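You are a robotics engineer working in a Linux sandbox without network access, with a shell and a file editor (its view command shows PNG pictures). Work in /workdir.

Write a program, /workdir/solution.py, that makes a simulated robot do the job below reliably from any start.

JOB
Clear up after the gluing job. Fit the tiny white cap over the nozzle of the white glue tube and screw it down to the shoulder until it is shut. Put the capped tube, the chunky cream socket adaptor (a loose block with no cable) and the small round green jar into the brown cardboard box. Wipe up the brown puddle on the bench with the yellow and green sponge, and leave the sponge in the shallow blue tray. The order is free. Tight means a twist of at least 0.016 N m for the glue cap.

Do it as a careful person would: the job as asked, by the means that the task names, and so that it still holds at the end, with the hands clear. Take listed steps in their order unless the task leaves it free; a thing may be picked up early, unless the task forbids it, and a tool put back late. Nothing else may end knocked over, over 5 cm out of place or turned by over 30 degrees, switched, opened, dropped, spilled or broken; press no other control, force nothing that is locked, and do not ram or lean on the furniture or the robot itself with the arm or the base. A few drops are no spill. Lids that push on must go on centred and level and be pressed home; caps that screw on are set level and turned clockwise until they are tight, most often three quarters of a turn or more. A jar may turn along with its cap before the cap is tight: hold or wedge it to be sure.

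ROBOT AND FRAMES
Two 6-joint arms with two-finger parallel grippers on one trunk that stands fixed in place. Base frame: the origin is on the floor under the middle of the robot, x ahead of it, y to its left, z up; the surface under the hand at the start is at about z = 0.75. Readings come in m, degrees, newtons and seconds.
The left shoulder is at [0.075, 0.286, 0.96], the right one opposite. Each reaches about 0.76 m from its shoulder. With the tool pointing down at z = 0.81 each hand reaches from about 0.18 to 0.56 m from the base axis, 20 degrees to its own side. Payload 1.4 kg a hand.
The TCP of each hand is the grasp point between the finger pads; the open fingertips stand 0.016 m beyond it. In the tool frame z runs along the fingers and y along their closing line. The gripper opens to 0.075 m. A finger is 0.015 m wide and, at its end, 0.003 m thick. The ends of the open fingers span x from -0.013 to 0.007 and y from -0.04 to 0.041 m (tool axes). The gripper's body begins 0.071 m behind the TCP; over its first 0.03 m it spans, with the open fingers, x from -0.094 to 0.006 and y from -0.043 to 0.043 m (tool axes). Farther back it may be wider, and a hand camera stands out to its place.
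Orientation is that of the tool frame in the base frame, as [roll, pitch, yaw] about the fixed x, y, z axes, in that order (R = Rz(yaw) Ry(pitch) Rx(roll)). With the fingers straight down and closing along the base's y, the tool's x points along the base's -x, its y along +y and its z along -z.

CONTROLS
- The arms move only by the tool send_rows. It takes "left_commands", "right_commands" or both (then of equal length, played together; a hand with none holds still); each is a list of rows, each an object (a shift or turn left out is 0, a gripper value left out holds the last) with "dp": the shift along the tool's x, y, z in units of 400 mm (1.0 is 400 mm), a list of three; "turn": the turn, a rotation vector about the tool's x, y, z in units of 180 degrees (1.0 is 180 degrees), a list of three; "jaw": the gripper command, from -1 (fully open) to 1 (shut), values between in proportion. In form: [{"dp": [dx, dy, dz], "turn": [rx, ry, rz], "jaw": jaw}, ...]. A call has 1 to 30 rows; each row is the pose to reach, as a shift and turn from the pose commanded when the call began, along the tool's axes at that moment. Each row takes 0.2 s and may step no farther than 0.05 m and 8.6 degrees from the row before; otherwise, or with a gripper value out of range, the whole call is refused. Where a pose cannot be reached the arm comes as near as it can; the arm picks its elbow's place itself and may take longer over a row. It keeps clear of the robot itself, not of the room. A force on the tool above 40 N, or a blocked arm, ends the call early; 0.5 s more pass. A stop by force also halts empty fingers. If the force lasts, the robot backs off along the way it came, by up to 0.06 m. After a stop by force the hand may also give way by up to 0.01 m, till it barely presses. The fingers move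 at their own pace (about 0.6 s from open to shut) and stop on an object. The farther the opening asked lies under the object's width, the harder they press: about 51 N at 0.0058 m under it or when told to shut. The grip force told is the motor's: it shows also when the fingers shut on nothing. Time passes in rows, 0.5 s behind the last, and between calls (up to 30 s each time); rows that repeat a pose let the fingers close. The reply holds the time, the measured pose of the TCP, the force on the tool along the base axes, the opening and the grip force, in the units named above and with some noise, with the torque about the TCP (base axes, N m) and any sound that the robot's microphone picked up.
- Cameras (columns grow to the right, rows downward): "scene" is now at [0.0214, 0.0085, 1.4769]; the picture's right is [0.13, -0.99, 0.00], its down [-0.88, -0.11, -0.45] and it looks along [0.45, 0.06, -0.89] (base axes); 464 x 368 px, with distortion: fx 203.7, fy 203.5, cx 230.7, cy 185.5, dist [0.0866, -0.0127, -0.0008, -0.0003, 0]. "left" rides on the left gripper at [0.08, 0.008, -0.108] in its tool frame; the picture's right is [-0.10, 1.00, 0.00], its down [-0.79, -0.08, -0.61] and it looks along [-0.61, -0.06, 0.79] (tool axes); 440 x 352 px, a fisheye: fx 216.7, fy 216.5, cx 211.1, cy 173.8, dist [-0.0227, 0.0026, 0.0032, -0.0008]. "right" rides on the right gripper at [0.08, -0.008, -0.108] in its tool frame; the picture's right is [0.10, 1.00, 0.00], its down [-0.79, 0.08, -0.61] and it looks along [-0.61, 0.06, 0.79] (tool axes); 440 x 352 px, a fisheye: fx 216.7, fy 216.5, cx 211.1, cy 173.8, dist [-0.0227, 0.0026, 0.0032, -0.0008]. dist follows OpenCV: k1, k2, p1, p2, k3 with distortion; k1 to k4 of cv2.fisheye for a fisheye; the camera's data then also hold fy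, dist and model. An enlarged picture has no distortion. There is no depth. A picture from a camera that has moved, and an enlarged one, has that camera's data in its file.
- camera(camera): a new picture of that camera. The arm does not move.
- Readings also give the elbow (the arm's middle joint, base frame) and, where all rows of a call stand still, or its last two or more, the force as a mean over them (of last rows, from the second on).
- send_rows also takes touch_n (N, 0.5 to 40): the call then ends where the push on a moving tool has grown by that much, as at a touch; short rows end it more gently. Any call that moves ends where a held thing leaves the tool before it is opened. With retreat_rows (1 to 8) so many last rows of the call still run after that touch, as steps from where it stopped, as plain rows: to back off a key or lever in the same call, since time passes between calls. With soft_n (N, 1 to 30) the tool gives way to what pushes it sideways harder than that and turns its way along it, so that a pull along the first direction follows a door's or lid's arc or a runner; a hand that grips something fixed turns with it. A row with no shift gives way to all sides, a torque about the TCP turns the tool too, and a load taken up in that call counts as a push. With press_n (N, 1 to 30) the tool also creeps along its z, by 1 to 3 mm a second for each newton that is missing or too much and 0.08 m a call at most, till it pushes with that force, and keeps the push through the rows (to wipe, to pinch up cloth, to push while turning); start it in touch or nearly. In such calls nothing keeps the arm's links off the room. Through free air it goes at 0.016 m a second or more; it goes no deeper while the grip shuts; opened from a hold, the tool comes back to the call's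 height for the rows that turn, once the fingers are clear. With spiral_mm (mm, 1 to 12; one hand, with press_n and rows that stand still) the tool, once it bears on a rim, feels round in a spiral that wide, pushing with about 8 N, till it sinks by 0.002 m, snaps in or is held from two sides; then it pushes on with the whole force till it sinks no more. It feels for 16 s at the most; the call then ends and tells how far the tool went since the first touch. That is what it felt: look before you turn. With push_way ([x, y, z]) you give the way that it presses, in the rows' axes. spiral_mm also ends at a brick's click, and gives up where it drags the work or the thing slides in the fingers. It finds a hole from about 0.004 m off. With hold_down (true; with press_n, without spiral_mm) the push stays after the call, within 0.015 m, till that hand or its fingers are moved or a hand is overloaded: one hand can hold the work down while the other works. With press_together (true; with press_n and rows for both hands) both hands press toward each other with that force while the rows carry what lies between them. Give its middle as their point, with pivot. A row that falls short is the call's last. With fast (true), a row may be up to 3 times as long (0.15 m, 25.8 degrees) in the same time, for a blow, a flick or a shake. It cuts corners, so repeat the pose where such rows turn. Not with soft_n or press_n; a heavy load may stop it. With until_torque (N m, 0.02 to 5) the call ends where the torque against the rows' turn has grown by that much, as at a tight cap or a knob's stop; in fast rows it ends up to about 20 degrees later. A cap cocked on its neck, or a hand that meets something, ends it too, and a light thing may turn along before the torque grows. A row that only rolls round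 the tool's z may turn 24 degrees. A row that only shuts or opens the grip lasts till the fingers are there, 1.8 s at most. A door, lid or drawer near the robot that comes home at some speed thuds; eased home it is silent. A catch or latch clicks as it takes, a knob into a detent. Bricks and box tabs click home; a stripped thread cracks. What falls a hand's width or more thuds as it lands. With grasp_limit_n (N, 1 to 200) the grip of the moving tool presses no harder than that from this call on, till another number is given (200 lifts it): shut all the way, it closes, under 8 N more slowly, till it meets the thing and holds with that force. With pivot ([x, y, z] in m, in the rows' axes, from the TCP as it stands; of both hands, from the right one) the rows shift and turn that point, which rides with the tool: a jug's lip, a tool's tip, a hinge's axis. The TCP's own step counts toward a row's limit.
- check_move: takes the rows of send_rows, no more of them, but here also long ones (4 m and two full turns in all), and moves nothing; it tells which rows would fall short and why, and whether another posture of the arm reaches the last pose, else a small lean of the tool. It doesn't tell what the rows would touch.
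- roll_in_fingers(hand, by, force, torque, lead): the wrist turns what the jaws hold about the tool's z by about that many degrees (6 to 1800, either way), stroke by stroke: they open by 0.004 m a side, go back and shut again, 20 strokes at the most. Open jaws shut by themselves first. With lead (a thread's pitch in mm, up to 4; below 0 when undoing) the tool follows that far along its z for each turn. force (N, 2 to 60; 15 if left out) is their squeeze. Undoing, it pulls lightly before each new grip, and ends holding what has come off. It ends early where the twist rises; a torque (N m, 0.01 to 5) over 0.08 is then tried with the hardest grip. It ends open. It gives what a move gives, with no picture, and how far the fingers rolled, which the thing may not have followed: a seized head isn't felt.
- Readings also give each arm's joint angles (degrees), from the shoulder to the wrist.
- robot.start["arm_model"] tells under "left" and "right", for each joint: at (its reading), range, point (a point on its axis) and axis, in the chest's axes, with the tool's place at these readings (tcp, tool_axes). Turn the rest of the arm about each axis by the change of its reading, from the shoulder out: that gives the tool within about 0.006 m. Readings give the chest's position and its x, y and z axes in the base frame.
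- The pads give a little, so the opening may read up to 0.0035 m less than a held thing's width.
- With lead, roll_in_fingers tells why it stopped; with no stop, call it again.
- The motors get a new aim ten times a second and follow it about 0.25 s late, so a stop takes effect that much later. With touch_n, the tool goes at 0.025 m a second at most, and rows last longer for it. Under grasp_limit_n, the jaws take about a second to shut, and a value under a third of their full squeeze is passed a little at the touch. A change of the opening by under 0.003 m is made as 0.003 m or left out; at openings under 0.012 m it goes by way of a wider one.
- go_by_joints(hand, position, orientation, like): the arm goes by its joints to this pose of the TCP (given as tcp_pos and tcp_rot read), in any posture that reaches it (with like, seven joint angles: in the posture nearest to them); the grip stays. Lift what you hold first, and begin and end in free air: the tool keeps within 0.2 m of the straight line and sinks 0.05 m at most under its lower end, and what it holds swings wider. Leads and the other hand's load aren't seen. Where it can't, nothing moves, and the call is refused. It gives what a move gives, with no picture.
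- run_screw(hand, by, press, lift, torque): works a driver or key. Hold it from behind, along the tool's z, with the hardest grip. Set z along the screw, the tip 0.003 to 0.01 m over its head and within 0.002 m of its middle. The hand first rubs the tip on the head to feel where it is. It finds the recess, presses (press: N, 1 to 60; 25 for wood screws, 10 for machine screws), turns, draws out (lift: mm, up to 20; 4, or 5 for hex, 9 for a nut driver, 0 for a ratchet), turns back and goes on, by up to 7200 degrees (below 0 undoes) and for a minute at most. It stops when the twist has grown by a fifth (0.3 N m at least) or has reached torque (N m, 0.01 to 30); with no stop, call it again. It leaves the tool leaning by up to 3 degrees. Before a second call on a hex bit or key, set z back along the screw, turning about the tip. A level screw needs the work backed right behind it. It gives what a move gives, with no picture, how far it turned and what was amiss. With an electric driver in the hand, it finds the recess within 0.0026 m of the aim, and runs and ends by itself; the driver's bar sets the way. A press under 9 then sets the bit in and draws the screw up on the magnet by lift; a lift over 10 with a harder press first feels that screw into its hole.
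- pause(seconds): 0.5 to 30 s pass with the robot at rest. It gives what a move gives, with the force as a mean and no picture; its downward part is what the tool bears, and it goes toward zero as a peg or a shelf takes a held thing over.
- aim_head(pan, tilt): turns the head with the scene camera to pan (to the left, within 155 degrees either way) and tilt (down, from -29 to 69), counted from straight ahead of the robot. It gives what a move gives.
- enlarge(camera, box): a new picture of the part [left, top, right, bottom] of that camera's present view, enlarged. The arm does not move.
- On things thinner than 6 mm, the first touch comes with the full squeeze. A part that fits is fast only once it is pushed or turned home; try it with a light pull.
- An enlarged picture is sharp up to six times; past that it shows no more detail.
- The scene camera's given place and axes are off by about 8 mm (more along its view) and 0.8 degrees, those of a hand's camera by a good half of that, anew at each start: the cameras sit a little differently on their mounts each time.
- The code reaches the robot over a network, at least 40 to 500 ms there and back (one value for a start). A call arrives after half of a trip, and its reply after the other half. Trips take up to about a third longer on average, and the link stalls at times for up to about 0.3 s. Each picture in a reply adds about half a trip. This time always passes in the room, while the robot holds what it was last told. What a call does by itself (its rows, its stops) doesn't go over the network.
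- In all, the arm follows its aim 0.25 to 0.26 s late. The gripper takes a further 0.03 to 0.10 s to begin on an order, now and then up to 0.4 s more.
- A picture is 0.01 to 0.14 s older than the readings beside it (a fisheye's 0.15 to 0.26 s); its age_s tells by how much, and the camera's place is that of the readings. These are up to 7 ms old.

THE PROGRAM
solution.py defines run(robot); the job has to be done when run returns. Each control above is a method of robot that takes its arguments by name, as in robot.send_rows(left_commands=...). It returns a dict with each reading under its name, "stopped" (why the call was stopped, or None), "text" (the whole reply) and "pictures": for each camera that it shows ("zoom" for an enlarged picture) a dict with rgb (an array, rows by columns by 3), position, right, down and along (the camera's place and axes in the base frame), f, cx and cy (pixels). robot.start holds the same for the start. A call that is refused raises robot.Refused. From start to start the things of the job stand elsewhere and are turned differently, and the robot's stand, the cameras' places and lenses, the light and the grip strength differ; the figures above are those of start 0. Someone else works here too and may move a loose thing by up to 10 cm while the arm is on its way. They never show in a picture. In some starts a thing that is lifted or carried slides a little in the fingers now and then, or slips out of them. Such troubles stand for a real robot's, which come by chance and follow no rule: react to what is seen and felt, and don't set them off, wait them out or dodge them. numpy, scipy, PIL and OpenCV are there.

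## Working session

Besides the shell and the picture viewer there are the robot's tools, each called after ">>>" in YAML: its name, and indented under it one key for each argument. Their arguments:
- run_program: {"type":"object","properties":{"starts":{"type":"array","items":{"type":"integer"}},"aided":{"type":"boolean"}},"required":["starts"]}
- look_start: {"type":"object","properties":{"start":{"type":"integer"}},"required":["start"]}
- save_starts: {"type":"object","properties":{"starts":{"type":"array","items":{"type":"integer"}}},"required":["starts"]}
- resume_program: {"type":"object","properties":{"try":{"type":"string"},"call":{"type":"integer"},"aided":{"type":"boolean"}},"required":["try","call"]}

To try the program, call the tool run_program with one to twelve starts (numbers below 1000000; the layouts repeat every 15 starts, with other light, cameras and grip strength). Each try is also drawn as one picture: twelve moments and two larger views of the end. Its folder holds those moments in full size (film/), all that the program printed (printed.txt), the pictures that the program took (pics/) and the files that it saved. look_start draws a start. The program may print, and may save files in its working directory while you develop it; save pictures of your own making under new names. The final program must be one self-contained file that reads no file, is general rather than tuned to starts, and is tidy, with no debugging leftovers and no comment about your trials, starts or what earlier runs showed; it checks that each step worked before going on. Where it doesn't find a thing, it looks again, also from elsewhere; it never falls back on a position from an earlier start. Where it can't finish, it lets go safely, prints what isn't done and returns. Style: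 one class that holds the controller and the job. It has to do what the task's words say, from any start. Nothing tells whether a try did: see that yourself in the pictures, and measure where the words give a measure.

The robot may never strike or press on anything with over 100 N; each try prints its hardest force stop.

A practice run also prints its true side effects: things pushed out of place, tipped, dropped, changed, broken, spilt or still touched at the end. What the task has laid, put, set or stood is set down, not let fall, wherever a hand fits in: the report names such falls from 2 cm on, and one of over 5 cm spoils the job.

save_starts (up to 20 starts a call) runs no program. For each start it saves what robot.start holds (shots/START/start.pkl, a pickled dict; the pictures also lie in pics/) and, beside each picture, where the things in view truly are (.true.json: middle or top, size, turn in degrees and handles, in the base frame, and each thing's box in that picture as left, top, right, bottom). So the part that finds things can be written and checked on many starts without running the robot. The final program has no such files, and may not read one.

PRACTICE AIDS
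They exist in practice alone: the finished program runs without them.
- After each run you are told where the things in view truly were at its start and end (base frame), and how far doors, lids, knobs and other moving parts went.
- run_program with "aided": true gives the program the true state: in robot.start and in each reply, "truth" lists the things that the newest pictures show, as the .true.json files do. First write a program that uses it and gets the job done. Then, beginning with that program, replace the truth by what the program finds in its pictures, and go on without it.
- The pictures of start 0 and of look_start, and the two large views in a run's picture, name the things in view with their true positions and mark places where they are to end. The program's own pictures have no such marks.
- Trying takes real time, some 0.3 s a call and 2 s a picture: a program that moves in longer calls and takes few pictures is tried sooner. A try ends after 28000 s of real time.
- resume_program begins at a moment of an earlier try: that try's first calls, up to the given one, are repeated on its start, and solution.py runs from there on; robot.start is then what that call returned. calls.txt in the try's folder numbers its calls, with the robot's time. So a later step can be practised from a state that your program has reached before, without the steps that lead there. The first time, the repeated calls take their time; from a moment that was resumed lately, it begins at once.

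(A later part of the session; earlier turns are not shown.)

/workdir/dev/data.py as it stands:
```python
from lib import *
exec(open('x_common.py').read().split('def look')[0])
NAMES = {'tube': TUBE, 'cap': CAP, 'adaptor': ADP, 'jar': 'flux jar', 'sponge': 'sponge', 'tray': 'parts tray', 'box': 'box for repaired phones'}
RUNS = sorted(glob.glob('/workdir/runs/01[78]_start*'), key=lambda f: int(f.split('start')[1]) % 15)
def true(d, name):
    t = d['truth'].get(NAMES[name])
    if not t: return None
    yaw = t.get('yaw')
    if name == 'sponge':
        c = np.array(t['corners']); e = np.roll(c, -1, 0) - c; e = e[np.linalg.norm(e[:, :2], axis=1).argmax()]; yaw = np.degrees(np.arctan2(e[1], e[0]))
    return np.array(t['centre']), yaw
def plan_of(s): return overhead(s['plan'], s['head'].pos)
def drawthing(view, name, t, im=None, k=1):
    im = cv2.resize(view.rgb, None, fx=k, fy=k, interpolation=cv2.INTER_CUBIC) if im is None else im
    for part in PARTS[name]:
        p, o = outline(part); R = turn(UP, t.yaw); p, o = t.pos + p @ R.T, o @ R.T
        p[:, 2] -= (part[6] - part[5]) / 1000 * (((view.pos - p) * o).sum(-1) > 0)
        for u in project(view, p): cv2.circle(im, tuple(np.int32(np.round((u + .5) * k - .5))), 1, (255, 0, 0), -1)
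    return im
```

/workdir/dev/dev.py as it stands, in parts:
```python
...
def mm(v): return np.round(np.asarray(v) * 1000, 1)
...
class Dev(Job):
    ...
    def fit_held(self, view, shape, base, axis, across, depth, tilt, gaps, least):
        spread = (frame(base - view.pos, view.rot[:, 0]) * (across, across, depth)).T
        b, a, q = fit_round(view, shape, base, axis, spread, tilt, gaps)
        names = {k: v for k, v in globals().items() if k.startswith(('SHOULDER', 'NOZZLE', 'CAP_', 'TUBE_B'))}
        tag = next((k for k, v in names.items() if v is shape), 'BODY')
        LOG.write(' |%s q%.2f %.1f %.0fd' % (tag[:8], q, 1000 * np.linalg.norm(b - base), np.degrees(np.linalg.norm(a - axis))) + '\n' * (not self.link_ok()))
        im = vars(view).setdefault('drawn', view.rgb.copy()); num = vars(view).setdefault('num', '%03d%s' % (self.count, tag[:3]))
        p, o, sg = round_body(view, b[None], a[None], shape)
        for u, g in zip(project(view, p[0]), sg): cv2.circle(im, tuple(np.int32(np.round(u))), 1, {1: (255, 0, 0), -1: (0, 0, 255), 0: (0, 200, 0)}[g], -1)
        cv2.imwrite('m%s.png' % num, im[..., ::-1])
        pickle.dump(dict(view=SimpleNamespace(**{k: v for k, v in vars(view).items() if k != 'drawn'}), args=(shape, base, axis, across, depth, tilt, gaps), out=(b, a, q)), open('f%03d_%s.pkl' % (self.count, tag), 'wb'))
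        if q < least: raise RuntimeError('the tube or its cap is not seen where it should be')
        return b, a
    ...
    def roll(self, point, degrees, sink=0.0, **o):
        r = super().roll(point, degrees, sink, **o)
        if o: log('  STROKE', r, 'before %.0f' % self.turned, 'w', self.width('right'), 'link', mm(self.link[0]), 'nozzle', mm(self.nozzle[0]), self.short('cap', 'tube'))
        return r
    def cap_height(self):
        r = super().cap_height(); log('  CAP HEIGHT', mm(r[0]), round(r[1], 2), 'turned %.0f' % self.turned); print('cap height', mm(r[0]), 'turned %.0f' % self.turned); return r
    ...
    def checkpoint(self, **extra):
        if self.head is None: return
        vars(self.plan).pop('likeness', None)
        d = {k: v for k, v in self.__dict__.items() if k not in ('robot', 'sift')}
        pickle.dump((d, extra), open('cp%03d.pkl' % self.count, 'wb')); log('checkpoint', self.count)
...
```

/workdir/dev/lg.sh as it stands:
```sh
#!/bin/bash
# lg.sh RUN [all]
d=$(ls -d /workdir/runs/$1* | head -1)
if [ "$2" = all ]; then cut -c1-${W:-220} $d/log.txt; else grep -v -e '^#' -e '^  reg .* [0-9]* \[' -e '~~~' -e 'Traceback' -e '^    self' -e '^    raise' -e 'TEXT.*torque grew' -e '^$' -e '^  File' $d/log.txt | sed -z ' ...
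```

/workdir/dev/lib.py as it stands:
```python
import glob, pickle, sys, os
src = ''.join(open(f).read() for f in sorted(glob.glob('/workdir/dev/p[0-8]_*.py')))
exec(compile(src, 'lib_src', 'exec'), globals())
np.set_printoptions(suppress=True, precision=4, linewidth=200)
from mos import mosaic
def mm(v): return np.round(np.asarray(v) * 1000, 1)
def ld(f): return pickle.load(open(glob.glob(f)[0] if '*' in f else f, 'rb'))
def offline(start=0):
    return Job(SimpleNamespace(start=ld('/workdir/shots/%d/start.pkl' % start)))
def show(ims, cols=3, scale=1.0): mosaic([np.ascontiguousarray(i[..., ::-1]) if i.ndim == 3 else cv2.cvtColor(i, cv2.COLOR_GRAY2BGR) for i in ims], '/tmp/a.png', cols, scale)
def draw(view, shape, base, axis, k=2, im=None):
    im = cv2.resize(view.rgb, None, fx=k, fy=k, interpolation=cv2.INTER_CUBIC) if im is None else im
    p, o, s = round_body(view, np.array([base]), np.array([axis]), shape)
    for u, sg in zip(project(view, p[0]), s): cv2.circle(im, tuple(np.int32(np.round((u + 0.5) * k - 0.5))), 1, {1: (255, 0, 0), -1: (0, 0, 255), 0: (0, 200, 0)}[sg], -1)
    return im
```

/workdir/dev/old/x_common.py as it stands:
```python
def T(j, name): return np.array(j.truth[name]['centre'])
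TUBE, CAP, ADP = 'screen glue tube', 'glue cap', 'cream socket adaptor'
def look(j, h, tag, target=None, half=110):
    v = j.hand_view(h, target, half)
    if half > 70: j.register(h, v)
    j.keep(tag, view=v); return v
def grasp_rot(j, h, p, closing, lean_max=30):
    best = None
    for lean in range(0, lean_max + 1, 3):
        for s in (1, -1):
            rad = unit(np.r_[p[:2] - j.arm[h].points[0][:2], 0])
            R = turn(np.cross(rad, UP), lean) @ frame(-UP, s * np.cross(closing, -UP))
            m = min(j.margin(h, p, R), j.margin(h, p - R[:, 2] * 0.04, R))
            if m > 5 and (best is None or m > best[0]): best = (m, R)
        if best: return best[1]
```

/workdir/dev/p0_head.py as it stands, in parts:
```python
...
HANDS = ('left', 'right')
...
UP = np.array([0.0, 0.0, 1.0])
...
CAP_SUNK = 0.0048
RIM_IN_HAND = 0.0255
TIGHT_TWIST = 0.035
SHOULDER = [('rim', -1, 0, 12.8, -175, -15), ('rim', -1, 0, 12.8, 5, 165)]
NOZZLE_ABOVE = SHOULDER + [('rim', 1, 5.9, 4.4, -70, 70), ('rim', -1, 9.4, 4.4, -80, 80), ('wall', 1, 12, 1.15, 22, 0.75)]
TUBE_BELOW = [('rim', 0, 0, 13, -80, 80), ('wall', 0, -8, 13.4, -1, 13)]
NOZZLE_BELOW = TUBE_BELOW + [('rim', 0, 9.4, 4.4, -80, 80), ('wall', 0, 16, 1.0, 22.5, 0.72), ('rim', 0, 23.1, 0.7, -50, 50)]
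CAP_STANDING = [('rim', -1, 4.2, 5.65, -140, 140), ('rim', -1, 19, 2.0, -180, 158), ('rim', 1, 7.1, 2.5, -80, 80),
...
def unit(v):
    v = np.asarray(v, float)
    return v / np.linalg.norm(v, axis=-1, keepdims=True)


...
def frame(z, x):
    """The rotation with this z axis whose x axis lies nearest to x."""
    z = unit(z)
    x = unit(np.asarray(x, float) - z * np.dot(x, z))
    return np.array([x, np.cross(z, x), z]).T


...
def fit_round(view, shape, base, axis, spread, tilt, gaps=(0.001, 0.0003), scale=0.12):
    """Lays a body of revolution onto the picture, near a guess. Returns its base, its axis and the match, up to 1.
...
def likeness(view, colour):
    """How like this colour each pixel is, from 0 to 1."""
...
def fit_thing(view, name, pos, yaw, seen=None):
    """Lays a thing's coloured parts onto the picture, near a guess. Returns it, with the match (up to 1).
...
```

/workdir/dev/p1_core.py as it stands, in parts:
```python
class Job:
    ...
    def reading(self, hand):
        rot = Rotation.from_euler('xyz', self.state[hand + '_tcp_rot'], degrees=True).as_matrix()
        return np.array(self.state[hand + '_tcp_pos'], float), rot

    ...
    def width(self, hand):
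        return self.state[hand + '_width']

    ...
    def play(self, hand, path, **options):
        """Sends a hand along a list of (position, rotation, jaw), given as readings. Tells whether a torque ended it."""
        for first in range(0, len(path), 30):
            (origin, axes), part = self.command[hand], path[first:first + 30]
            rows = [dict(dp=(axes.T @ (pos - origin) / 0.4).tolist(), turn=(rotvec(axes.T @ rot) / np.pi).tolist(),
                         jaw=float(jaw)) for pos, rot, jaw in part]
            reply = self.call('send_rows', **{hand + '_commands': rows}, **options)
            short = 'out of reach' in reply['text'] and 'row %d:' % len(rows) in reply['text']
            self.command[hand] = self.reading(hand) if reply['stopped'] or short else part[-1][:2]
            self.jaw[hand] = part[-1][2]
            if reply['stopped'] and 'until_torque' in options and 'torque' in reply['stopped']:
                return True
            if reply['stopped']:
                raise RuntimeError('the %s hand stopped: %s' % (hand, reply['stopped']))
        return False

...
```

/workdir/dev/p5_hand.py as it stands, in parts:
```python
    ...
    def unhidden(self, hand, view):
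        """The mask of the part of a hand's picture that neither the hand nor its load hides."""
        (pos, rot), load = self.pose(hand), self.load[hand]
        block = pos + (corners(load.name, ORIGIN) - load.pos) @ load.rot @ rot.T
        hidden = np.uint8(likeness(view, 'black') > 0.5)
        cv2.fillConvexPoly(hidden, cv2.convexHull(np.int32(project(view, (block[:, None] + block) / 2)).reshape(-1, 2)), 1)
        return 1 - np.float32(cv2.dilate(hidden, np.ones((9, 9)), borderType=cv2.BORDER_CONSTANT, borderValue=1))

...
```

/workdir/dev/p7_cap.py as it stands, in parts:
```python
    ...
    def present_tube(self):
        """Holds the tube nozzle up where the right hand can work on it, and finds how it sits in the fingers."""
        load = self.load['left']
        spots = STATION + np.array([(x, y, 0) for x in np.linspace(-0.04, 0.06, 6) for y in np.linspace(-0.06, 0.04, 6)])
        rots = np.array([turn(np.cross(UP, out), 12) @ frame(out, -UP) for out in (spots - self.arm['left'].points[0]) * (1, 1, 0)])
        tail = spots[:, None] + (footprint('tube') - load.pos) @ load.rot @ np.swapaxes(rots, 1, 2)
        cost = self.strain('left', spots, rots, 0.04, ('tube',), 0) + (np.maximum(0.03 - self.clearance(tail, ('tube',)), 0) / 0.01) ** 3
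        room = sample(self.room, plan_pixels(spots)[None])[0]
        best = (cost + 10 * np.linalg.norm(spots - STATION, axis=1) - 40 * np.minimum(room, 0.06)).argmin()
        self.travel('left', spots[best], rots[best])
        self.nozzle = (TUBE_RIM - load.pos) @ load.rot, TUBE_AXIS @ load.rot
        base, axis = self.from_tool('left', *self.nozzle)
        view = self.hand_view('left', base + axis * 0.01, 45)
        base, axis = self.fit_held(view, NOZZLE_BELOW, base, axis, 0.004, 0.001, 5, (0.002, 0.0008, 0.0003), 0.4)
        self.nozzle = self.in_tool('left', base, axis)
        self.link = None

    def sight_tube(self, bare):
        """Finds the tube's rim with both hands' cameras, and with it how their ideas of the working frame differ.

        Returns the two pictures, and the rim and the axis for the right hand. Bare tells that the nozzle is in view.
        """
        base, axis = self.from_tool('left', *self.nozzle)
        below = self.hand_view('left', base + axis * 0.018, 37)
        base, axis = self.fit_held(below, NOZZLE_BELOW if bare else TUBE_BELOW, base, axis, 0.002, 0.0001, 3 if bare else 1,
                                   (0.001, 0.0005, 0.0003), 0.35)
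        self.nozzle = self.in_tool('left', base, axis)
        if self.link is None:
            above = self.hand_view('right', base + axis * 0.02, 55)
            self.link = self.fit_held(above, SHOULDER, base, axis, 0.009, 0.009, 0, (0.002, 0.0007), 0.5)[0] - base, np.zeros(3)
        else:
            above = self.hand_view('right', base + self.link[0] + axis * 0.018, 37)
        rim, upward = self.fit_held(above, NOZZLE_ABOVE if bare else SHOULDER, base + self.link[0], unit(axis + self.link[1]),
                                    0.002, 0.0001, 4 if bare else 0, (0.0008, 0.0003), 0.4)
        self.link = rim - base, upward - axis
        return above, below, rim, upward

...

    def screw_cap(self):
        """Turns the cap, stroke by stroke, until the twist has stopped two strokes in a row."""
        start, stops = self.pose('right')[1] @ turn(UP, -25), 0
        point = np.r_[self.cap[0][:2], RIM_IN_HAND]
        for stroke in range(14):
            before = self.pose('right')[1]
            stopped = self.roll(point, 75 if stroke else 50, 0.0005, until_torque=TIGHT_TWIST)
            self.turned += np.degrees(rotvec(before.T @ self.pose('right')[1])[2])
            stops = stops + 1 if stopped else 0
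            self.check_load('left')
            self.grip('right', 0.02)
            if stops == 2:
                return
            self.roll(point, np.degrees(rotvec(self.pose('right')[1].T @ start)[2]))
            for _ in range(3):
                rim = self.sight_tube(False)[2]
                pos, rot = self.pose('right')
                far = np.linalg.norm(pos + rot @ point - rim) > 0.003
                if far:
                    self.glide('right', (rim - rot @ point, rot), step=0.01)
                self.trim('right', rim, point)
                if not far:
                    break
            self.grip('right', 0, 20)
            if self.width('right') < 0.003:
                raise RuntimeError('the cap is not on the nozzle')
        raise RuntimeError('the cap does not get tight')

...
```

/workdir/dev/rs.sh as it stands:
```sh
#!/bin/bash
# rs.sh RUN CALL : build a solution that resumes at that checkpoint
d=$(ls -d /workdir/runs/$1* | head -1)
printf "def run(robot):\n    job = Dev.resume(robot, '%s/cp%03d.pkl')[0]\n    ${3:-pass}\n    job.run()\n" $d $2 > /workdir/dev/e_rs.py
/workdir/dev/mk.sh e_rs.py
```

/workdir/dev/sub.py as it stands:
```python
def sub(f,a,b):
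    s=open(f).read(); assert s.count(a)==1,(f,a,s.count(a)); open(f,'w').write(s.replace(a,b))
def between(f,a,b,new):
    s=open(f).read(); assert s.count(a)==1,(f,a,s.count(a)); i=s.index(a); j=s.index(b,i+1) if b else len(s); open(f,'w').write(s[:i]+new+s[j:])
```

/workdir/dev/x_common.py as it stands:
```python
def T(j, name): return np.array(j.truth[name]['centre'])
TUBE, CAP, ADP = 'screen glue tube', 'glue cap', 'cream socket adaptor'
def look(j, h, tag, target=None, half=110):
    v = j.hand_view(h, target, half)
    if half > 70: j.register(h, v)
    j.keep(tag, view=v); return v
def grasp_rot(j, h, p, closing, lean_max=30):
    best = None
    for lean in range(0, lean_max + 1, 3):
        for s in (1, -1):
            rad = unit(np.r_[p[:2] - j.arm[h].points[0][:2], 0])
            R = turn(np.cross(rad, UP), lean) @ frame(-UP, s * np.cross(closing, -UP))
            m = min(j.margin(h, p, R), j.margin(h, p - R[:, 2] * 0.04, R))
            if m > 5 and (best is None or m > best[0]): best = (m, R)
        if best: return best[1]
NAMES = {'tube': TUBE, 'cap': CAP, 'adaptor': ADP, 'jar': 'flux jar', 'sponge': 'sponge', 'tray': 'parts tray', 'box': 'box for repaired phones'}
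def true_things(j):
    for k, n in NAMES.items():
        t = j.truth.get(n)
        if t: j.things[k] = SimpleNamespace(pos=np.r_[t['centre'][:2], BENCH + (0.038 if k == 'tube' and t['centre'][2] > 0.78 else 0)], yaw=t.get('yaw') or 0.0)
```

View /tmp/a.png

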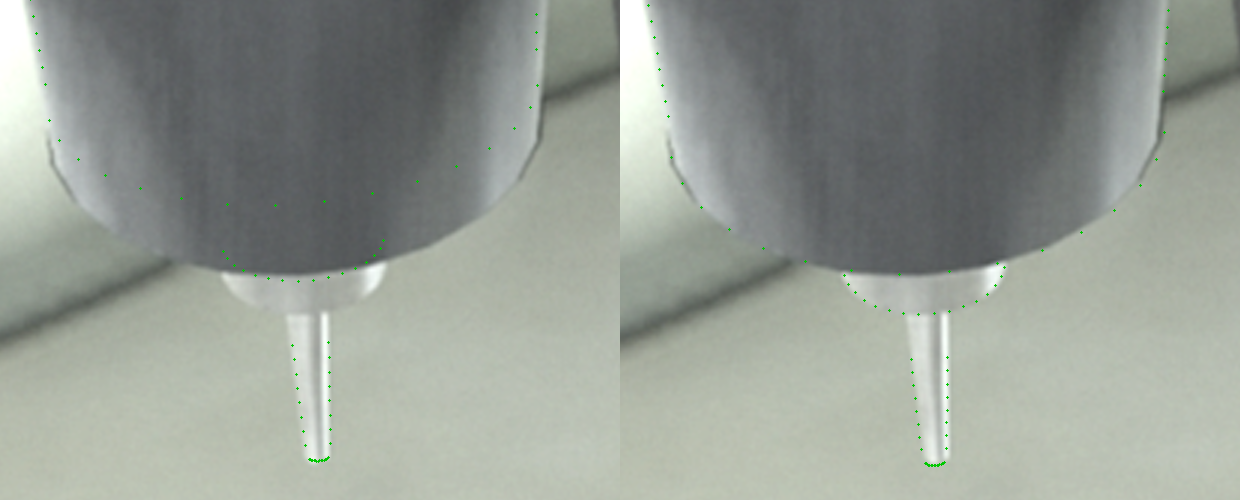

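```bash
cd /workdir/dev; python3 - <<'E'
from sub import *
sub('p0_head.py',"TUBE_BELOW = [('rim', 0, 0, 13, -80, 80), ('wall', 0, -8, 13.4, -1, 13)]","TUBE_BELOW = [('rim', 0, 0, 12.7, -85, 85), ('rim', 0, 0, 12.7, -40, 40), ('wall', 0, -8, 13.2, -1, 12.8)]")
sub('p0_head.py',"('rim', 0, 9.4, 4.4, -80, 80), ('wall', 0, 16, 1.0, 22.5, 0.72)","('rim', 0, 9.4, 4.3, -80, 80), ('wall', 0, 16, 1.0, 22.5, 0.72)")
sub('p7_cap.py',"* (across, across, depth)).T","* (*np.broadcast_to(across, 2), depth)).T")
sub('dev.py',"* (across, across, depth)).T","* (*np.broadcast_to(across, 2), depth)).T")
sub('p7_cap.py',"0.004, 0.001, 5, (0.002, 0.0008, 0.0003), 0.4)","(0.001, 0.004), 0.0005, (2, 5), (0.0006, 0.0003), 0.4)")
sub('p7_cap.py',"""base, axis, 0.002, 0.0001, 3 if bare else 1,
                                   (0.001, 0.0005, 0.0003), 0.35)""","""base, axis, (0.0005, 0.0015), 0.0001,
                                   (1, 2) if bare else 0.5, (0.0005, 0.0003), 0.35)""")
E
cat > t4.py <<'E'
from data import *
import time
rng=np.random.default_rng(1)
for f in ['027_start0/f086*','028_start0/f104*','028_start0/f133*']:
    d=ld('/workdir/runs/'+f); v=d['view']; _,base,axis,*_=d['args']
    sp=lambda b,a,dp:(frame(b - v.pos, v.rot[:, 0]) * (*np.broadcast_to(a,2), dp)).T
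    F=frame(base-v.pos,v.rot[:,0])
    if '027' in f: base=base+axis*0.005
    for gaps in ((0.0006,0.0003),):
      out=[]; t0=time.time()
      for k in range(12):
        b0=base+F@(rng.normal(size=3)*(0.0006,0.003,0.001)); a0=unit(axis+F@(rng.normal(size=3)*(0.02,0.05,0.05)))
        b,a,q=fit_round(v,NOZZLE_BELOW,b0,a0,sp(b0,(0.001,0.004),0.0005),(2,5),gaps)
        out.append(np.r_[mm((b-base)@F),np.degrees((a-axis)@frame(axis,v.rot[:,0]))[:2].round(0),round(q,2)])
      print(f,gaps,round((time.time()-t0)/8,2)); print(np.array(out).T[1:])
E
python3 t4.py; ./rs.sh 026 61
```

```text
027_start0/f086* (0.0006, 0.0003) 0.43
[[ 0.1   0.1   0.    0.1   0.1   0.    0.1   0.    0.1   0.1  -0.   -0.1 ]
 [ 0.1  -0.   -0.7  -0.3  -0.4  -0.6  -0.3  -0.4   0.1   0.4  -1.1  -1.5 ]
 [-0.    0.    0.    0.    0.    0.    0.    0.   -0.   -0.    0.    0.  ]
 [-5.   -5.   -5.   -4.   -4.   -4.   -5.   -5.   -5.   -5.   -4.   -4.  ]
 [ 0.68  0.68  0.69  0.68  0.67  0.68  0.68  0.68  0.67  0.67  0.69  0.68]]
028_start0/f104* (0.0006, 0.0003) 0.43
[[ 1.2  -0.1   1.1   1.1  -0.3   1.3  -0.2  -0.2   1.    1.1   1.1  -0.2 ]
 [ 0.5   0.7  -0.6  -0.2  -1.4   1.1  -0.7  -0.8  -2.1  -1.   -0.2  -0.9 ]
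 [-1.   -1.   -2.   -2.   -1.   -1.   -1.   -1.   -2.   -2.   -2.   -1.  ]
 [-0.   -8.   -0.   -0.   -8.    0.   -8.   -8.   -0.   -0.   -0.   -8.  ]
 [ 0.67  0.6   0.67  0.66  0.61  0.67  0.61  0.61  0.65  0.67  0.67  0.6 ]]
028_start0/f133* (0.0006, 0.0003) 0.42
[[ 1.    1.    0.9   1.    1.    1.    1.    0.9   1.    1.1   1.    1.  ]
 [-0.3  -1.1  -2.5   0.9  -0.4  -0.7  -1.2  -1.5   0.8   2.   -1.3  -0.5 ]
 [-1.   -1.   -0.   -0.   -1.   -1.   -1.   -1.   -0.   -0.   -1.   -1.  ]
 [-1.   -1.   -1.    0.   -1.   -1.   -1.   -1.    0.   -0.   -1.   -1.  ]
 [ 0.71  0.72  0.72  0.72  0.72  0.72  0.7   0.72  0.69  0.71  0.71  0.72]]
```

>>> resume_program:
  try: "runs/026_start0"
  call: 61
  aided: true

```text
start 0: the program ran to its end; ended at 439 s after 236 calls; force stops 0; side effects: none; picture: runs/029_start0/film.png
truly, at the start (base frame, m): screen glue tube middle [0.5, -0.058, 0.796], turned 89.0 degrees; box for repaired phones middle [0.429, 0.378, 0.78], turned 37.0 degrees; cream socket adaptor middle [0.5, -0.064, 0.769], turned 90.0 degrees; flux jar middle [0.52, 0.07, 0.762], turned 90.0 degrees; sponge middle [0.402, -0.338, 0.766]; parts tray top [0.52, -0.29, 0.751], turned 88.0 degrees; green flux lid middle [0.52, 0.07, 0.771], turned 90.0 degrees; parts tray middle [0.52, -0.29, 0.759], turned 90.0 degrees; yellow screwdriver middle [0.613, -0.178, 0.756], turned 87.0 degrees; hot air heat knob middle [0.569, -0.402, 0.808], turned to -0.0 degrees (shut -120.0, open 120.0); hot air station flex middle [0.613, -0.032, 0.757]; red screwdriver middle [0.636, -0.188, 0.756], turned 98.0 degrees; hot air station plug middle [0.61, 0.2, 0.783], turned 90.0 degrees; hot air switch middle [0.574, -0.445, 0.807], turned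 to 12.0 degrees (shut 12.0, open -12.0)
truly, at the end (base frame, m): screen glue tube middle [0.369, 0.387, 0.761], turned 123.0 degrees; box for repaired phones middle [0.417, 0.399, 0.78], turned 35.0 degrees; cream socket adaptor middle [0.451, 0.401, 0.772], turned 125.0 degrees; flux jar middle [0.425, 0.463, 0.765], turned 148.0 degrees; sponge middle [0.518, -0.287, 0.768]; parts tray top [0.52, -0.29, 0.751], turned 88.0 degrees; green flux lid middle [0.425, 0.463, 0.774], turned 148.0 degrees; hot air heat knob middle [0.569, -0.402, 0.808], turned to -0.0 degrees (shut -120.0, open 120.0); parts tray middle [0.52, -0.29, 0.759], turned 90.0 degrees; soldering station plug middle [0.61, 0.491, 0.783], turned 90.0 degrees; black phone charger middle [0.61, 0.394, 0.792], turned 90.0 degrees
truly, parts that move: hot air heat knob turns from -120 (shut) to 120 (open) degrees: -0 at the start, -0 to -0 on the way, -0 at the end; hot air switch turns from 12 (shut) to -12 (open) degrees: 12 at the start, 12 to 12 on the way, 12 at the end; iron heat knob turns from -120 (shut) to 120 (open) degrees: 0 at the start, 0 to 0 on the way, 0 at the end; soldering station switch turns from 12 (shut) to -12 (open) degrees: 12 at the start, 12 to 12 on the way, 12 at the end
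cap height 7.4 turned 66
Setback: something is in the way under the tube
```

```bash
/workdir/dev/lg.sh 029 | sed -n '1,170p'
```

```text
checkpoint 61 SURVEY #67 9s jar 517,64 55 q0.89 spo 514,-291 90 q0.90 box 429,371 37 q0.75 tub 398,-21 239 q0.79 ada 497,-71 270 q0.57 tra 516,-294 90 q0.77 cap 496,-174 0 q0.89 wet 0 packed []
PICK left tube cost 0.0 z [ 0. 0. -1.] x [-1. 0. 0.]
 fingers left [ 0.3 -3. -2.3] 0.89 ;sight tube [ 0.6 -0.1 0. ] 0.7 q0.79 ;sight tube [ 0.2 -0.1 0. ] 0.4 q0.81
 truth tube [0.403, -0.012, 0.778] yaw 54.0 tilt 82 [0.758, 0.798] |NOZZLE_B q0.66 0.8 7d
PICK right cap cost 0.0 z [ 0. 0. -1.] x [-0.5 -0.87 0. ] ;sight cap [ 1. -1.3 0. ] 0.0 q0.78 ;sight cap [-0.3 1.1 0. ] 0.0 q0.62
 truth cap [0.499, -0.17, 0.783] yaw 92.0 tilt 0 [0.773, 0.792] |NOZZLE_B q0.68 0.1 1d |SHOULDER q0.98 2.5 0d |NOZZLE_A q0.91 0.1 6d |CAP_HELD q0.87 1.1 1d
 STAGE 0 h 34.2 lat [ 2.3 -5.3 -0.8] tilt [-2. -3.1 -0.3] cap [ 1.7 0.1 27.6] nozzle [-30.2 -0.6 4.3] [-1. -0.04 -0.01] link [ 0.2 0. -2.4] cap 393,-166,935 y91 t12 tube 385,-148,838 y124 t6 |NOZZLE_B q0.74 1.1 7d |NOZZLE_A q0.88 1.4 6d |CAP_HELD q0.87 0.6 0d |CAP_MOUT q0.94 0.4 0d
 STAGE 1 h 21.4 lat [ 0.4 -0.2 -0. ] tilt [-1.1 -0.1 0. ] cap [ 1.5 -0.4 27.5] nozzle [-31. -0.5 3.6] [-0.99 -0.03 -0.12] link [-0.1 -0.9 -3.5] cap 389,-158,924 y91 t9 tube 385,-148,838 y124 t6 |NOZZLE_B q0.84 0.1 2d |NOZZLE_A q0.77 0.3 1d |CAP_HELD q0.86 0.1 0d |CAP_MOUT q0.92 0.3 0d
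 STAGE 2 h 16.8 lat [ 0.3 -0.2 -0. ] tilt [-0.8 -0.1 0. ] cap [ 1.5 -0.5 27.5] nozzle [-30.9 -0.5 3.6] [-0.99 -0.03 -0.15] link [ 0.1 -0.6 -3.4] cap 389,-158,919 y91 t9 tube 385,-148,838 y124 t6 |TUBE_BEL q0.89 0.1 0d |SHOULDER q0.85 0.9 0d |CAP_MOUT q0.86 0.3 1d
 STAGE 3 h 8.3 lat [-0.5 0.6 0.1] tilt [-0.1 -0.2 -0. ] cap [ 1.5 -0.5 27.5] nozzle [-30.9 -0.6 3.7] [-0.99 -0.03 -0.15] link [ 0.8 -1.3 -3.4] cap 388,-156,911 y92 t9 tube 385,-148,838 y124 t6 |TUBE_BEL q0.89 0.0 0d |SHOULDER q0.76 0.2 0d
 STAGE 4 h 4.1 lat [ 0.4 0. -0. ] tilt [ 0.4 -0.1 -0. ] cap [ 1.5 -0.5 27.5] nozzle [-30.9 -0.6 3.6] [-0.99 -0.04 -0.14] link [ 0.6 -1.3 -3.4] cap 389,-156,907 y92 t8 tube 385,-148,839 y124 t6 |TUBE_BEL q0.77 0.2 0d |SHOULDER q0.78 0.4 0d
 STAGE 5 h -0.3 lat [ 0.6 -0.2 -0. ] tilt [ 0.9 -0.4 -0.1] cap [ 1.5 -0.5 27.5] nozzle [-31. -0.7 3.5] [-0.99 -0.04 -0.14] link [ 0.1 -1.2 -3.4] cap 388,-156,903 y93 t9 tube 385,-148,839 y124 t6
 STROKE False before 0 w 0.0067 link [ 0.1 -1.2 -3.4] nozzle [-31. -0.7 3.5] cap 388,-155,902 y46 t6 tube 385,-148,839 y124 t6 |TUBE_BEL q0.83 0.2 0d |SHOULDER q0.86 1.3 0d |TUBE_BEL q0.87 0.1 0d |SHOULDER q0.84 0.2 0d |TUBE_BEL q0.85 0.1 0d |SHOULDER q0.81 0.2 0d
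 STROKE True before 50 w 0.0093 link [ 0.7 -2.1 -4.1] nozzle [-31.1 -0.6 3.4] cap 387,-152,896 y41 t7 tube 384,-145,833 y125 t7 |TUBE_BEL q0.79 0.8 1d |SHOULDER q0.75 1.8 0d |TUBE_BEL q0.86 0.8 0d |SHOULDER q0.77 0.6 0d |TUBE_BEL q0.87 0.1 0d |SHOULDER q0.72 0.3 0d
 STROKE True before 54 w 0.0091 link [ 2.1 -0.5 -2.7] nozzle [-31.2 -1.7 3.2] cap 386,-150,885 y30 t10 tube 381,-139,823 y125 t10 |TUBE_BEL q0.72 0.2 0d
 CAP HEIGHT 7.4 0.74 turned 66
 reg left False [-2.2 -4.3 -4.6] change [0. 0. 0.] [0. 0. 0.] ;sight box [-6.1 10.4 0. ] 0.6 q0.87
PUT left tube [454.6 416. 753. ] 307 cost -0.5
 return self.put(hand, place)
 log('PUT', hand, name, mm(place.pos), '%.0f cost %.1f' % (place.yaw, place.cost)); super().put(hand, place)
RuntimeError: something is in the way under the tube
 reg left False [-0.6 -0.7 -3.1] change [0. 0. 0.] [0. 0. 0.]
PUT left tube [480. 240. 750.] 30 cost 0.8
checkpoint 224 SURVEY #227 7s jar 517,64 -14 q0.89 spo 514,-291 90 q0.90 box 423,383 36 q0.78 tub 457,260 24 q0.57 ada 497,-71 270 q0.57 tra 516,-294 90 q0.77 wet 0 packed []
PICK left tube cost 8.1 z [ 0. 0. -1.] x [-1. 0. 0.] ;sight tube [-1.2 0.4 0. ] 1.1 q0.69 ;sight tube [ 0.1 -1.2 0. ] -1.5 q0.67
 truth tube [0.452, 0.263, 0.78] yaw -156.0 tilt 82 [0.761, 0.8]
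 reg left False [ 1.1 -6.7 -3.3] change [0. 0. 0.] [0. 0. 0.] ;sight box [-7.3 13.7 0. ] -1.6 q0.78
 reg left False [ 1.3 -6.8 -4. ] change [0. 0. 0.] [0. 0. 0.] ;sight box [-1.4 1.4 0. ] -0.5 q0.79
PUT left tube [373.3 380.2 753. ] 304 cost -0.5
checkpoint 247 SURVEY #253 9s jar 517,64 -3 q0.89 spo 514,-291 90 q0.90 box 418,393 34 q0.84 tub 373,377 303 q0.00 ada 497,-71 270 q0.57 tra 516,-294 90 q0.77 wet 0 packed ['tube']
PICK left adaptor cost 1.2 z [ 0.41 0.06 -0.91] x [-0.91 0.03 -0.41] ;sight adaptor [-0.7 -0.8 0. ] -0.2 q0.50 ;sight adaptor [ 0.1 -0.1 0. ] 0.3 q0.44
 truth adaptor [0.497, -0.061, 0.784] yaw 89.0 tilt 1 [0.764, 0.804]
 reg left False [ 1.2 -7.8 -7.9] change [0. 0. 0.] [0. 0. 0.] ;sight box [-4. 10.7 0. ] 0.0 q0.63
PUT left adaptor [457.3 404.5 753. ] 304 cost -0.5
checkpoint 269 SURVEY #275 8s jar 517,64 66 q0.89 spo 514,-291 90 q0.90 box 418,393 34 q0.82 tub 373,377 303 q0.00 ada 455,397 303 q0.00 tra 516,-294 90 q0.78 wet 0 packed ['tube', 'adaptor']
PICK left jar cost 1.5 z [ 0. 0. -1.] x [ 0.94 -0.34 0. ] ;sight jar [0.1 0.2 0. ] 0.0 q0.75 ;sight jar [-0.2 -0.5 0. ] 0.0 q0.55
 truth jar [0.517, 0.072, 0.781] yaw 90.0 tilt 1 [0.768, 0.793]
 reg left False [ 0.7 -7.3 -5.7] change [0. 0. 0.] [0. 0. 0.] ;sight box [-2.4 9.4 0. ] -0.2 q0.80
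PUT left jar [426.1 467.6 753. ] 124 cost 4.0
checkpoint 291 SURVEY #297 10s jar 431,463 -20 q0.00 spo 514,-291 90 q0.90 box 418,393 34 q0.83 tub 373,377 303 q0.00 ada 455,394 305 q0.00 tra 516,-294 90 q0.78 wet 0 packed ['tube', 'adaptor', 'jar']
```

```bash
cd /workdir/runs/029_start0; W=140 ../../dev/lg.sh 029 all | grep -A32 'STROKE False before 0' | grep -v -e TEXT -e '^$'; cd /workdir/dev; cat > t4.py <<'E'
from data import *
ims=[]; J=offline()
for f in sorted(glob.glob('/workdir/runs/029_start0/k*_l.pkl')):
    d=ld(f); v=d['view']
    if not d['load']['left'] or v.model!='fisheye': continue
    old=d['things']['box']; J.load=d['load']; J.pose=lambda h: d['pose'][h]
    seen=J.unhidden('left',v); new=fit_thing(v,'box',old.pos,old.yaw,seen)
    im=drawthing(v,'box',new); im[seen==0,2]=120; ims.append(im)
ims+=[cv2.imread(f)[...,::-1] for f in sorted(glob.glob('/workdir/runs/029_start0/m1[2-9]*.png'))[-14:][1:12:3]]
show(ims,3,0.9)
E
python3 t4.py
```

```text
  STROKE False before 0 w 0.0067 link [ 0.1 -1.2 -3.4] nozzle [-31.   -0.7   3.5] cap 388,-155,902 y46 t6 tube 385,-148,839 y124 t6
#141 213s send r 3 at [ 387.6 -160.3  915.9] F [2.6, 3.3, 1.2] w 0.0198 0.1  
#142 216s send r 11 at [ 384.9 -158.9  917. ] F [5.3, 2.6, 0.4] w 0.0198 0.0  
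 |TUBE_BEL q0.83 0.2 0d
 |SHOULDER q0.86 1.3 0d
#145 218s send r 2 at [ 386.5 -159.1  907.3] F [-2.4, -1.1, 3.3] w 0.0198 0.1  
#146 218s send r 1 at [ 386.2 -159.6  906.1] F [-3.6, -1.7, -1.2] w 0.0198 0.0  
#147 219s send r 1 at [ 385.6 -159.4  906.8] F [-0.8, -1.0, -1.5] w 0.0198 0.1  
#148 220s send r 1 at [ 385.8 -160.7  906.2] F [-6.8, -2.8, -1.3] w 0.0197 0.1  
#149 221s send r 1 at [ 385.8 -159.9  906.8] F [2.0, -0.2, -0.3] w 0.0198 0.1  
#150 222s send r 1 at [ 385.8 -159.8  906.3] F [0.0, -0.6, 2.9] w 0.0198 0.1  
#151 223s send r 1 at [ 385.4 -160.3  906.8] F [-0.8, -0.2, -0.9] w 0.0198 0.0  
 |TUBE_BEL q0.87 0.1 0d
 |SHOULDER q0.84 0.2 0d
#154 225s send r 1 at [ 385.3 -159.2  905.7] F [1.7, -0.8, 2.5] w 0.0198 0.0  
#155 226s send r 1 at [ 385.3 -160.   905. ] F [-2.3, -2.2, 0.8] w 0.0197 0.0  
#156 227s send r 1 at [ 385.3 -159.6  905.1] F [-1.9, -1.6, 1.0] w 0.0197 0.0  
#157 228s send r 1 at [ 385.4 -159.7  905. ] F [-1.2, -0.9, 0.7] w 0.0197 0.0  
#158 229s send r 1 at [ 385.3 -159.6  905.1] F [1.7, -1.1, 2.7] w 0.0197 0.0  
#159 230s send r 1 at [ 385.3 -159.6  905. ] F [-0.1, -0.4, 1.6] w 0.0197 0.0  
#160 230s send r 1 at [ 385.3 -159.7  904.9] F [0.1, -0.8, 1.0] w 0.0197 0.1  
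 |TUBE_BEL q0.85 0.1 0d
 |SHOULDER q0.81 0.2 0d
#163 232s send r 1 at [ 385.4 -159.2  903.3] F [5.5, 1.3, 2.4] w 0.0197 0.1  
#164 233s send r 1 at [ 385.3 -159.2  903. ] F [1.6, -0.2, 3.0] w 0.0197 0.0  
#165 234s send r 1 at [ 384.9 -159.3  903.5] F [-0.1, -1.7, -0.4] w 0.0197 0.1  
#166 235s send r 1 at [ 385.3 -159.3  902.9] F [-0.4, -1.4, 2.2] w 0.0197 0.0  
#167 236s send r 1 at [ 384.6 -159.5  903.6] F [4.5, 1.2, 0.4] w 0.0197 0.1  
#168 237s send r 1 at [ 384.9 -159.4  903.1] F [0.0, -0.5, 2.9] w 0.0198 0.1  
#169 239s send r 3 at [ 384.3 -159.4  901.7] F [-2.1, -2.4, 1.6] w 0.0093 29.1  {'grasp_limit_n': 20}
#170 240s send r 11 at [ 385.2 -159.6  901.8] F [2.2, 0.6, -0.1] w 0.0093 28.5 stopped in row 3 (right hand): the torque grew by the amount 
  STROKE True before 50 w 0.0093 link [ 0.7 -2.1 -4.1] nozzle [-31.1  -0.6   3.4] cap 387,-152,896 y41 t7 tube 384,-145,833 y125 t7
```

View /tmp/a.png

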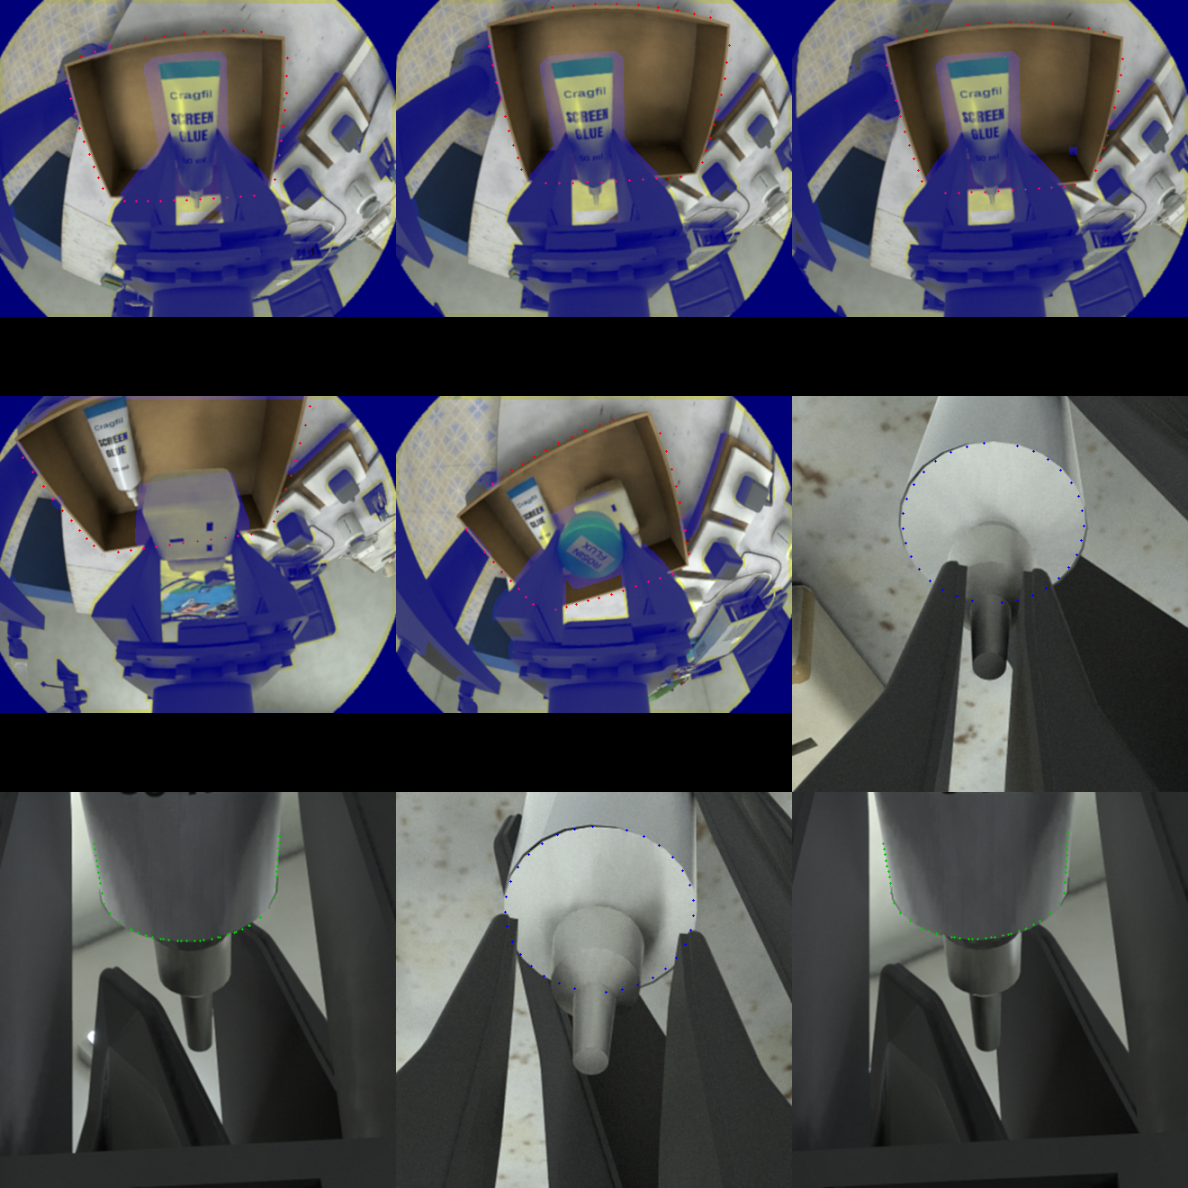

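```bash
cd /workdir/dev; cat > t4.py <<'E'
from data import *
for f in sorted(glob.glob('/workdir/runs/029_start0/f1[3-9]*_[TS]*.pkl'))+sorted(glob.glob('/workdir/runs/029_start0/f2*_[TS]*.pkl')):
    d=ld(f); v=d['view']; b,a,q=d['out']
    print(f[-19:-4], 'cam',mm(v.pos),'rim',mm(b),'dist %.1f'%(1000*np.linalg.norm(b-v.pos)), end=' ')
    if 'SHO' in f:
        b2,_,q2=fit_round(v,SHOULDER,b,a,(frame(b-v.pos,UP)*(0.0005,0.0005,0.003)).T,0,(0.0004,0.00015)); print('free depth %.1f'%(1000*(b2-b)@unit(b-v.pos)),end='')
    print()
print(ld('/workdir/runs/029_start0/k227_survey.pkl')['truth']['box for repaired phones'])
E
python3 t4.py; cd /workdir/runs/029_start0; W=140 ../../dev/lg.sh 029 all | grep -B6 -A3 -m1 'PUT left tube'
```

```text
f131_TUBE_BELOW cam [310.  -42.6 800.9] rim [ 383.9 -156.   882.5] dist 158.2 
0/f132_SHOULDER cam [ 353.1 -244.5 1010.2] rim [ 384.1 -157.2  879.1] dist 160.5 free depth -2.2
f143_TUBE_BELOW cam [310.6 -42.7 801. ] rim [ 384.2 -155.9  883.4] dist 158.2 
0/f144_SHOULDER cam [ 383.4 -251.  1009.3] rim [ 385.2 -157.9  879.4] dist 159.9 free depth -2.9
f152_TUBE_BELOW cam [309.6 -42.1 800.3] rim [ 383.7 -155.7  881.6] dist 158.2 
0/f153_SHOULDER cam [ 383.6 -251.9  999.7] rim [ 384.6 -157.8  877.6] dist 154.1 free depth -1.3
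f161_TUBE_BELOW cam [309.3 -41.1 799.8] rim [ 383.7 -155.2  880.2] dist 158.1 
0/f162_SHOULDER cam [ 383.5 -251.1  997.9] rim [ 384.4 -157.3  876.1] dist 153.8 free depth -1.4
f173_TUBE_BELOW cam [306.2 -39.8 797.4] rim [ 382.3 -153.8  876.2] dist 158.2 
0/f174_SHOULDER cam [ 383.3 -251.7  994.9] rim [ 384.2 -154.9  873. ] dist 155.7 free depth -1.8
f182_TUBE_BELOW cam [304.8 -38.1 795.7] rim [ 381.4 -153.5  872. ] dist 158.1 
0/f183_SHOULDER cam [ 383.  -251.7  991.5] rim [ 383.7 -154.2  869.1] dist 156.5 free depth -2.2
f191_TUBE_BELOW cam [303.5 -35.5 793.7] rim [ 380.8 -152.   867.6] dist 158.1 
0/f192_SHOULDER cam [ 382.  -250.8  988.1] rim [ 382.9 -152.5  864.9] dist 157.6 free depth -1.9
f204_TUBE_BELOW cam [302.3 -33.7 792.1] rim [ 380.4 -150.6  864.6] dist 158.2 
{'name': 'box for repaired phones', 'centre': [0.423, 0.39, 0.78], 'size': [0.2, 0.17, 0.06], 'yaw': 36.0, 'tilt': 0, 'foot_top_z': [0.75, 0.81]}
#206 276s send r 1 at [ 220.3 -500.  1000.2] F [-3.1, 5.2, -3.0] w 0.0202 0.1  
#207 277s go_b r 0 at [ 220.7 -499.  1000.2] F [1.6, -1.1, 0.6] w 0.0202 0.1  
#208 282s send l 20 at [438.3 393.  872.3] F [-2.9, -0.9, -1.0] w 0.0307 20.2  
#209 283s send l 2 at [435.5 395.2 852.8] F [-4.3, -0.9, 1.0] w 0.0307 19.5  
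  reg left False [-2.2 -4.3 -4.6] change [0. 0. 0.] [0. 0. 0.]
  sight box [-6.1 10.4  0. ] 0.6 q0.87
PUT left tube [454.6 416.  753. ] 307 cost -0.5
#211 285s send l 6 at [441.2 426.1 796.2] F [-0.8, -1.4, 3.2] w 0.0307 19.9  
#212 287s send l 6 at [434.7 432.1 793.7] F [-0.2, -0.7, 7.9] w 0.0307 19.5  
SETBACK ~~~~~~~~~~~^^^^^^^^^^^^^^^^^^^^^^^^^^^^^^^^^^^^^^^^^^^^^^
```

```bash
cd /workdir/dev; cat > t4.py <<'E'
from data import *
ims=[]; J=offline()
d=ld('/workdir/runs/029_start0/k210_l.pkl'); v=d['view']
print(d['load'], d['truth']['screen glue tube'], d['pose']['left'], d['state']['left_joint angles'])
old=d['things']['box']; J.load=d['load']; J.pose=lambda h: d['pose'][h]
seen=J.unhidden('left',v); new=fit_thing(v,'box',old.pos,old.yaw,seen)
ims=[drawthing(v,'box',old,k=2)[:520,80:720], cv2.resize(np.uint8(likeness(v,'card')*255),None,fx=2,fy=2)[:520,80:720]]
show(ims,2,0.9)
E
python3 t4.py; cd /workdir/runs/029_start0; W=140 ../../dev/lg.sh 029 all | grep -A3 'PUT left'; sed -n '208,214p' calls.txt
```

```text
{'left': namespace(name='tube', pos=array([0.0044, 0.    , 0.0179]), rot=array([[-1.    , -0.0001, -0.0044],
       [-0.0001,  1.    ,  0.001 ],
       [ 0.0044,  0.001 , -1.    ]])), 'right': None} {'name': 'screen glue tube', 'centre': [0.434, 0.401, 0.847], 'size': [0.026, 0.039, 0.102], 'yaw': 100.0, 'tilt': 86, 'foot_top_z': [0.831, 0.864]} (array([0.4355, 0.3952, 0.8528]), array([[-0.602 ,  0.7944, -0.0806],
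       [ 0.7921,  0.6069,  0.0656],
       [ 0.101 , -0.0244, -0.9946]])) [-7.5, 35.2, 0.0, 87.3, 57.9, 93.8, -60.1]
PUT left tube [454.6 416.  753. ] 307 cost -0.5
#211 285s send l 6 at [441.2 426.1 796.2] F [-0.8, -1.4, 3.2] w 0.0307 19.9  
#212 287s send l 6 at [434.7 432.1 793.7] F [-0.2, -0.7, 7.9] w 0.0307 19.5  
SETBACK ~~~~~~~~~~~^^^^^^^^^^^^^^^^^^^^^^^^^^^^^^^^^^^^^^^^^^^^^^
--
PUT left tube [480. 240. 750.] 30 cost 0.8
#217 296s send l 3 at [469.8 257.6 777.6] F [-7.4, 0.0, 1.1] w 0.0307 19.6  
#218 297s send l 4 at [464.  260.1 763.8] F [5.3, -0.9, 1.7] w 0.0307 19.9  
#219 299s send l 3 at [463.4 260.5 763.5] F [1.7, -0.1, 3.1] w 0.0427 0.1  
--
PUT left tube [373.3 380.2 753. ] 304 cost -0.5
#244 341s send l 6 at [376.  376.6 784.3] F [0.6, 0.6, 1.6] w 0.0306 18.7  
#245 342s send l 3 at [375.6 376.4 770.3] F [-0.7, 0.0, 3.0] w 0.0306 19.3  
#246 344s send l 3 at [375.6 376.8 770.2] F [-0.4, 0.4, 1.9] w 0.0426 0.0  
--
PUT left adaptor [457.3 404.5 753. ] 304 cost -0.5
#266 384s send l 6 at [452.1 405.2 792.3] F [-0.1, -0.1, 1.1] w 0.0538 15.2  
#267 386s send l 3 at [450.3 404.7 783.9] F [-2.0, -1.6, 4.5] w 0.0539 15.7  
#268 387s send l 3 at [453.5 406.5 782.3] F [-1.7, -0.6, 3.0] w 0.0648 0.1  
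--
PUT left jar [426.1 467.6 753. ] 124 cost 4.0
#288 426s send l 7 at [427.3 470.1 790.6] F [0.9, 0.1, 1.7] w 0.0446 15.4  
#289 427s send l 4 at [423.9 467.5 773.2] F [-3.7, 0.1, 3.0] w 0.0445 14.4  
#290 429s send l 3 at [425.8 467.9 773.3] F [0.4, -0.1, 1.9] w 0.0565 0.0  
208 281.5 s send_rows
209 282.6 s send_rows
210 282.8 s camera
211 285.2 s send_rows
212 287.1 s send_rows
213 288.0 s send_rows
214 292.8 s send_rows
```

View /tmp/a.png

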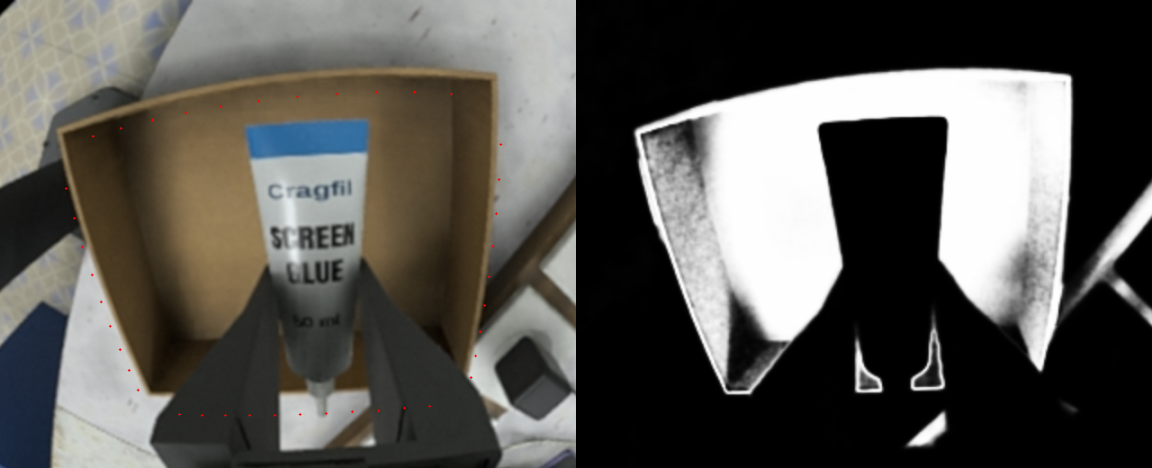

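```bash
cd /workdir/dev; python3 - <<'E'
from sub import *
sub('p1_core.py',"""            self.command[hand] = self.reading(hand) if reply['stopped'] or short else part[-1][:2]
            self.jaw[hand] = part[-1][2]
""","""            self.command[hand], self.jaw[hand] = self.reading(hand) if short else part[-1][:2], part[-1][2]
            if reply['stopped']:
                self.command = {each: self.reading(each) for each in HANDS}
""")
sub('p0_head.py',"RIM_IN_HAND = 0.0255","RIM_IN_HAND = 0.029")
sub('dev.py',"    def cap_height(self):","""    def screw_cap(self):
        self.checkpoint(); super().screw_cap()
    def cap_height(self):""")
sub('dev.py',"'w', self.width('right'), 'link'","'w', self.width('right'), self.state['right_gripper_force'], 'T', (np.array(self.state['right_ft_torque']) @ self.reading('right')[1])[2].round(3), 'link'")
E
./rs.sh 026 61
```

```text
(no output)
```

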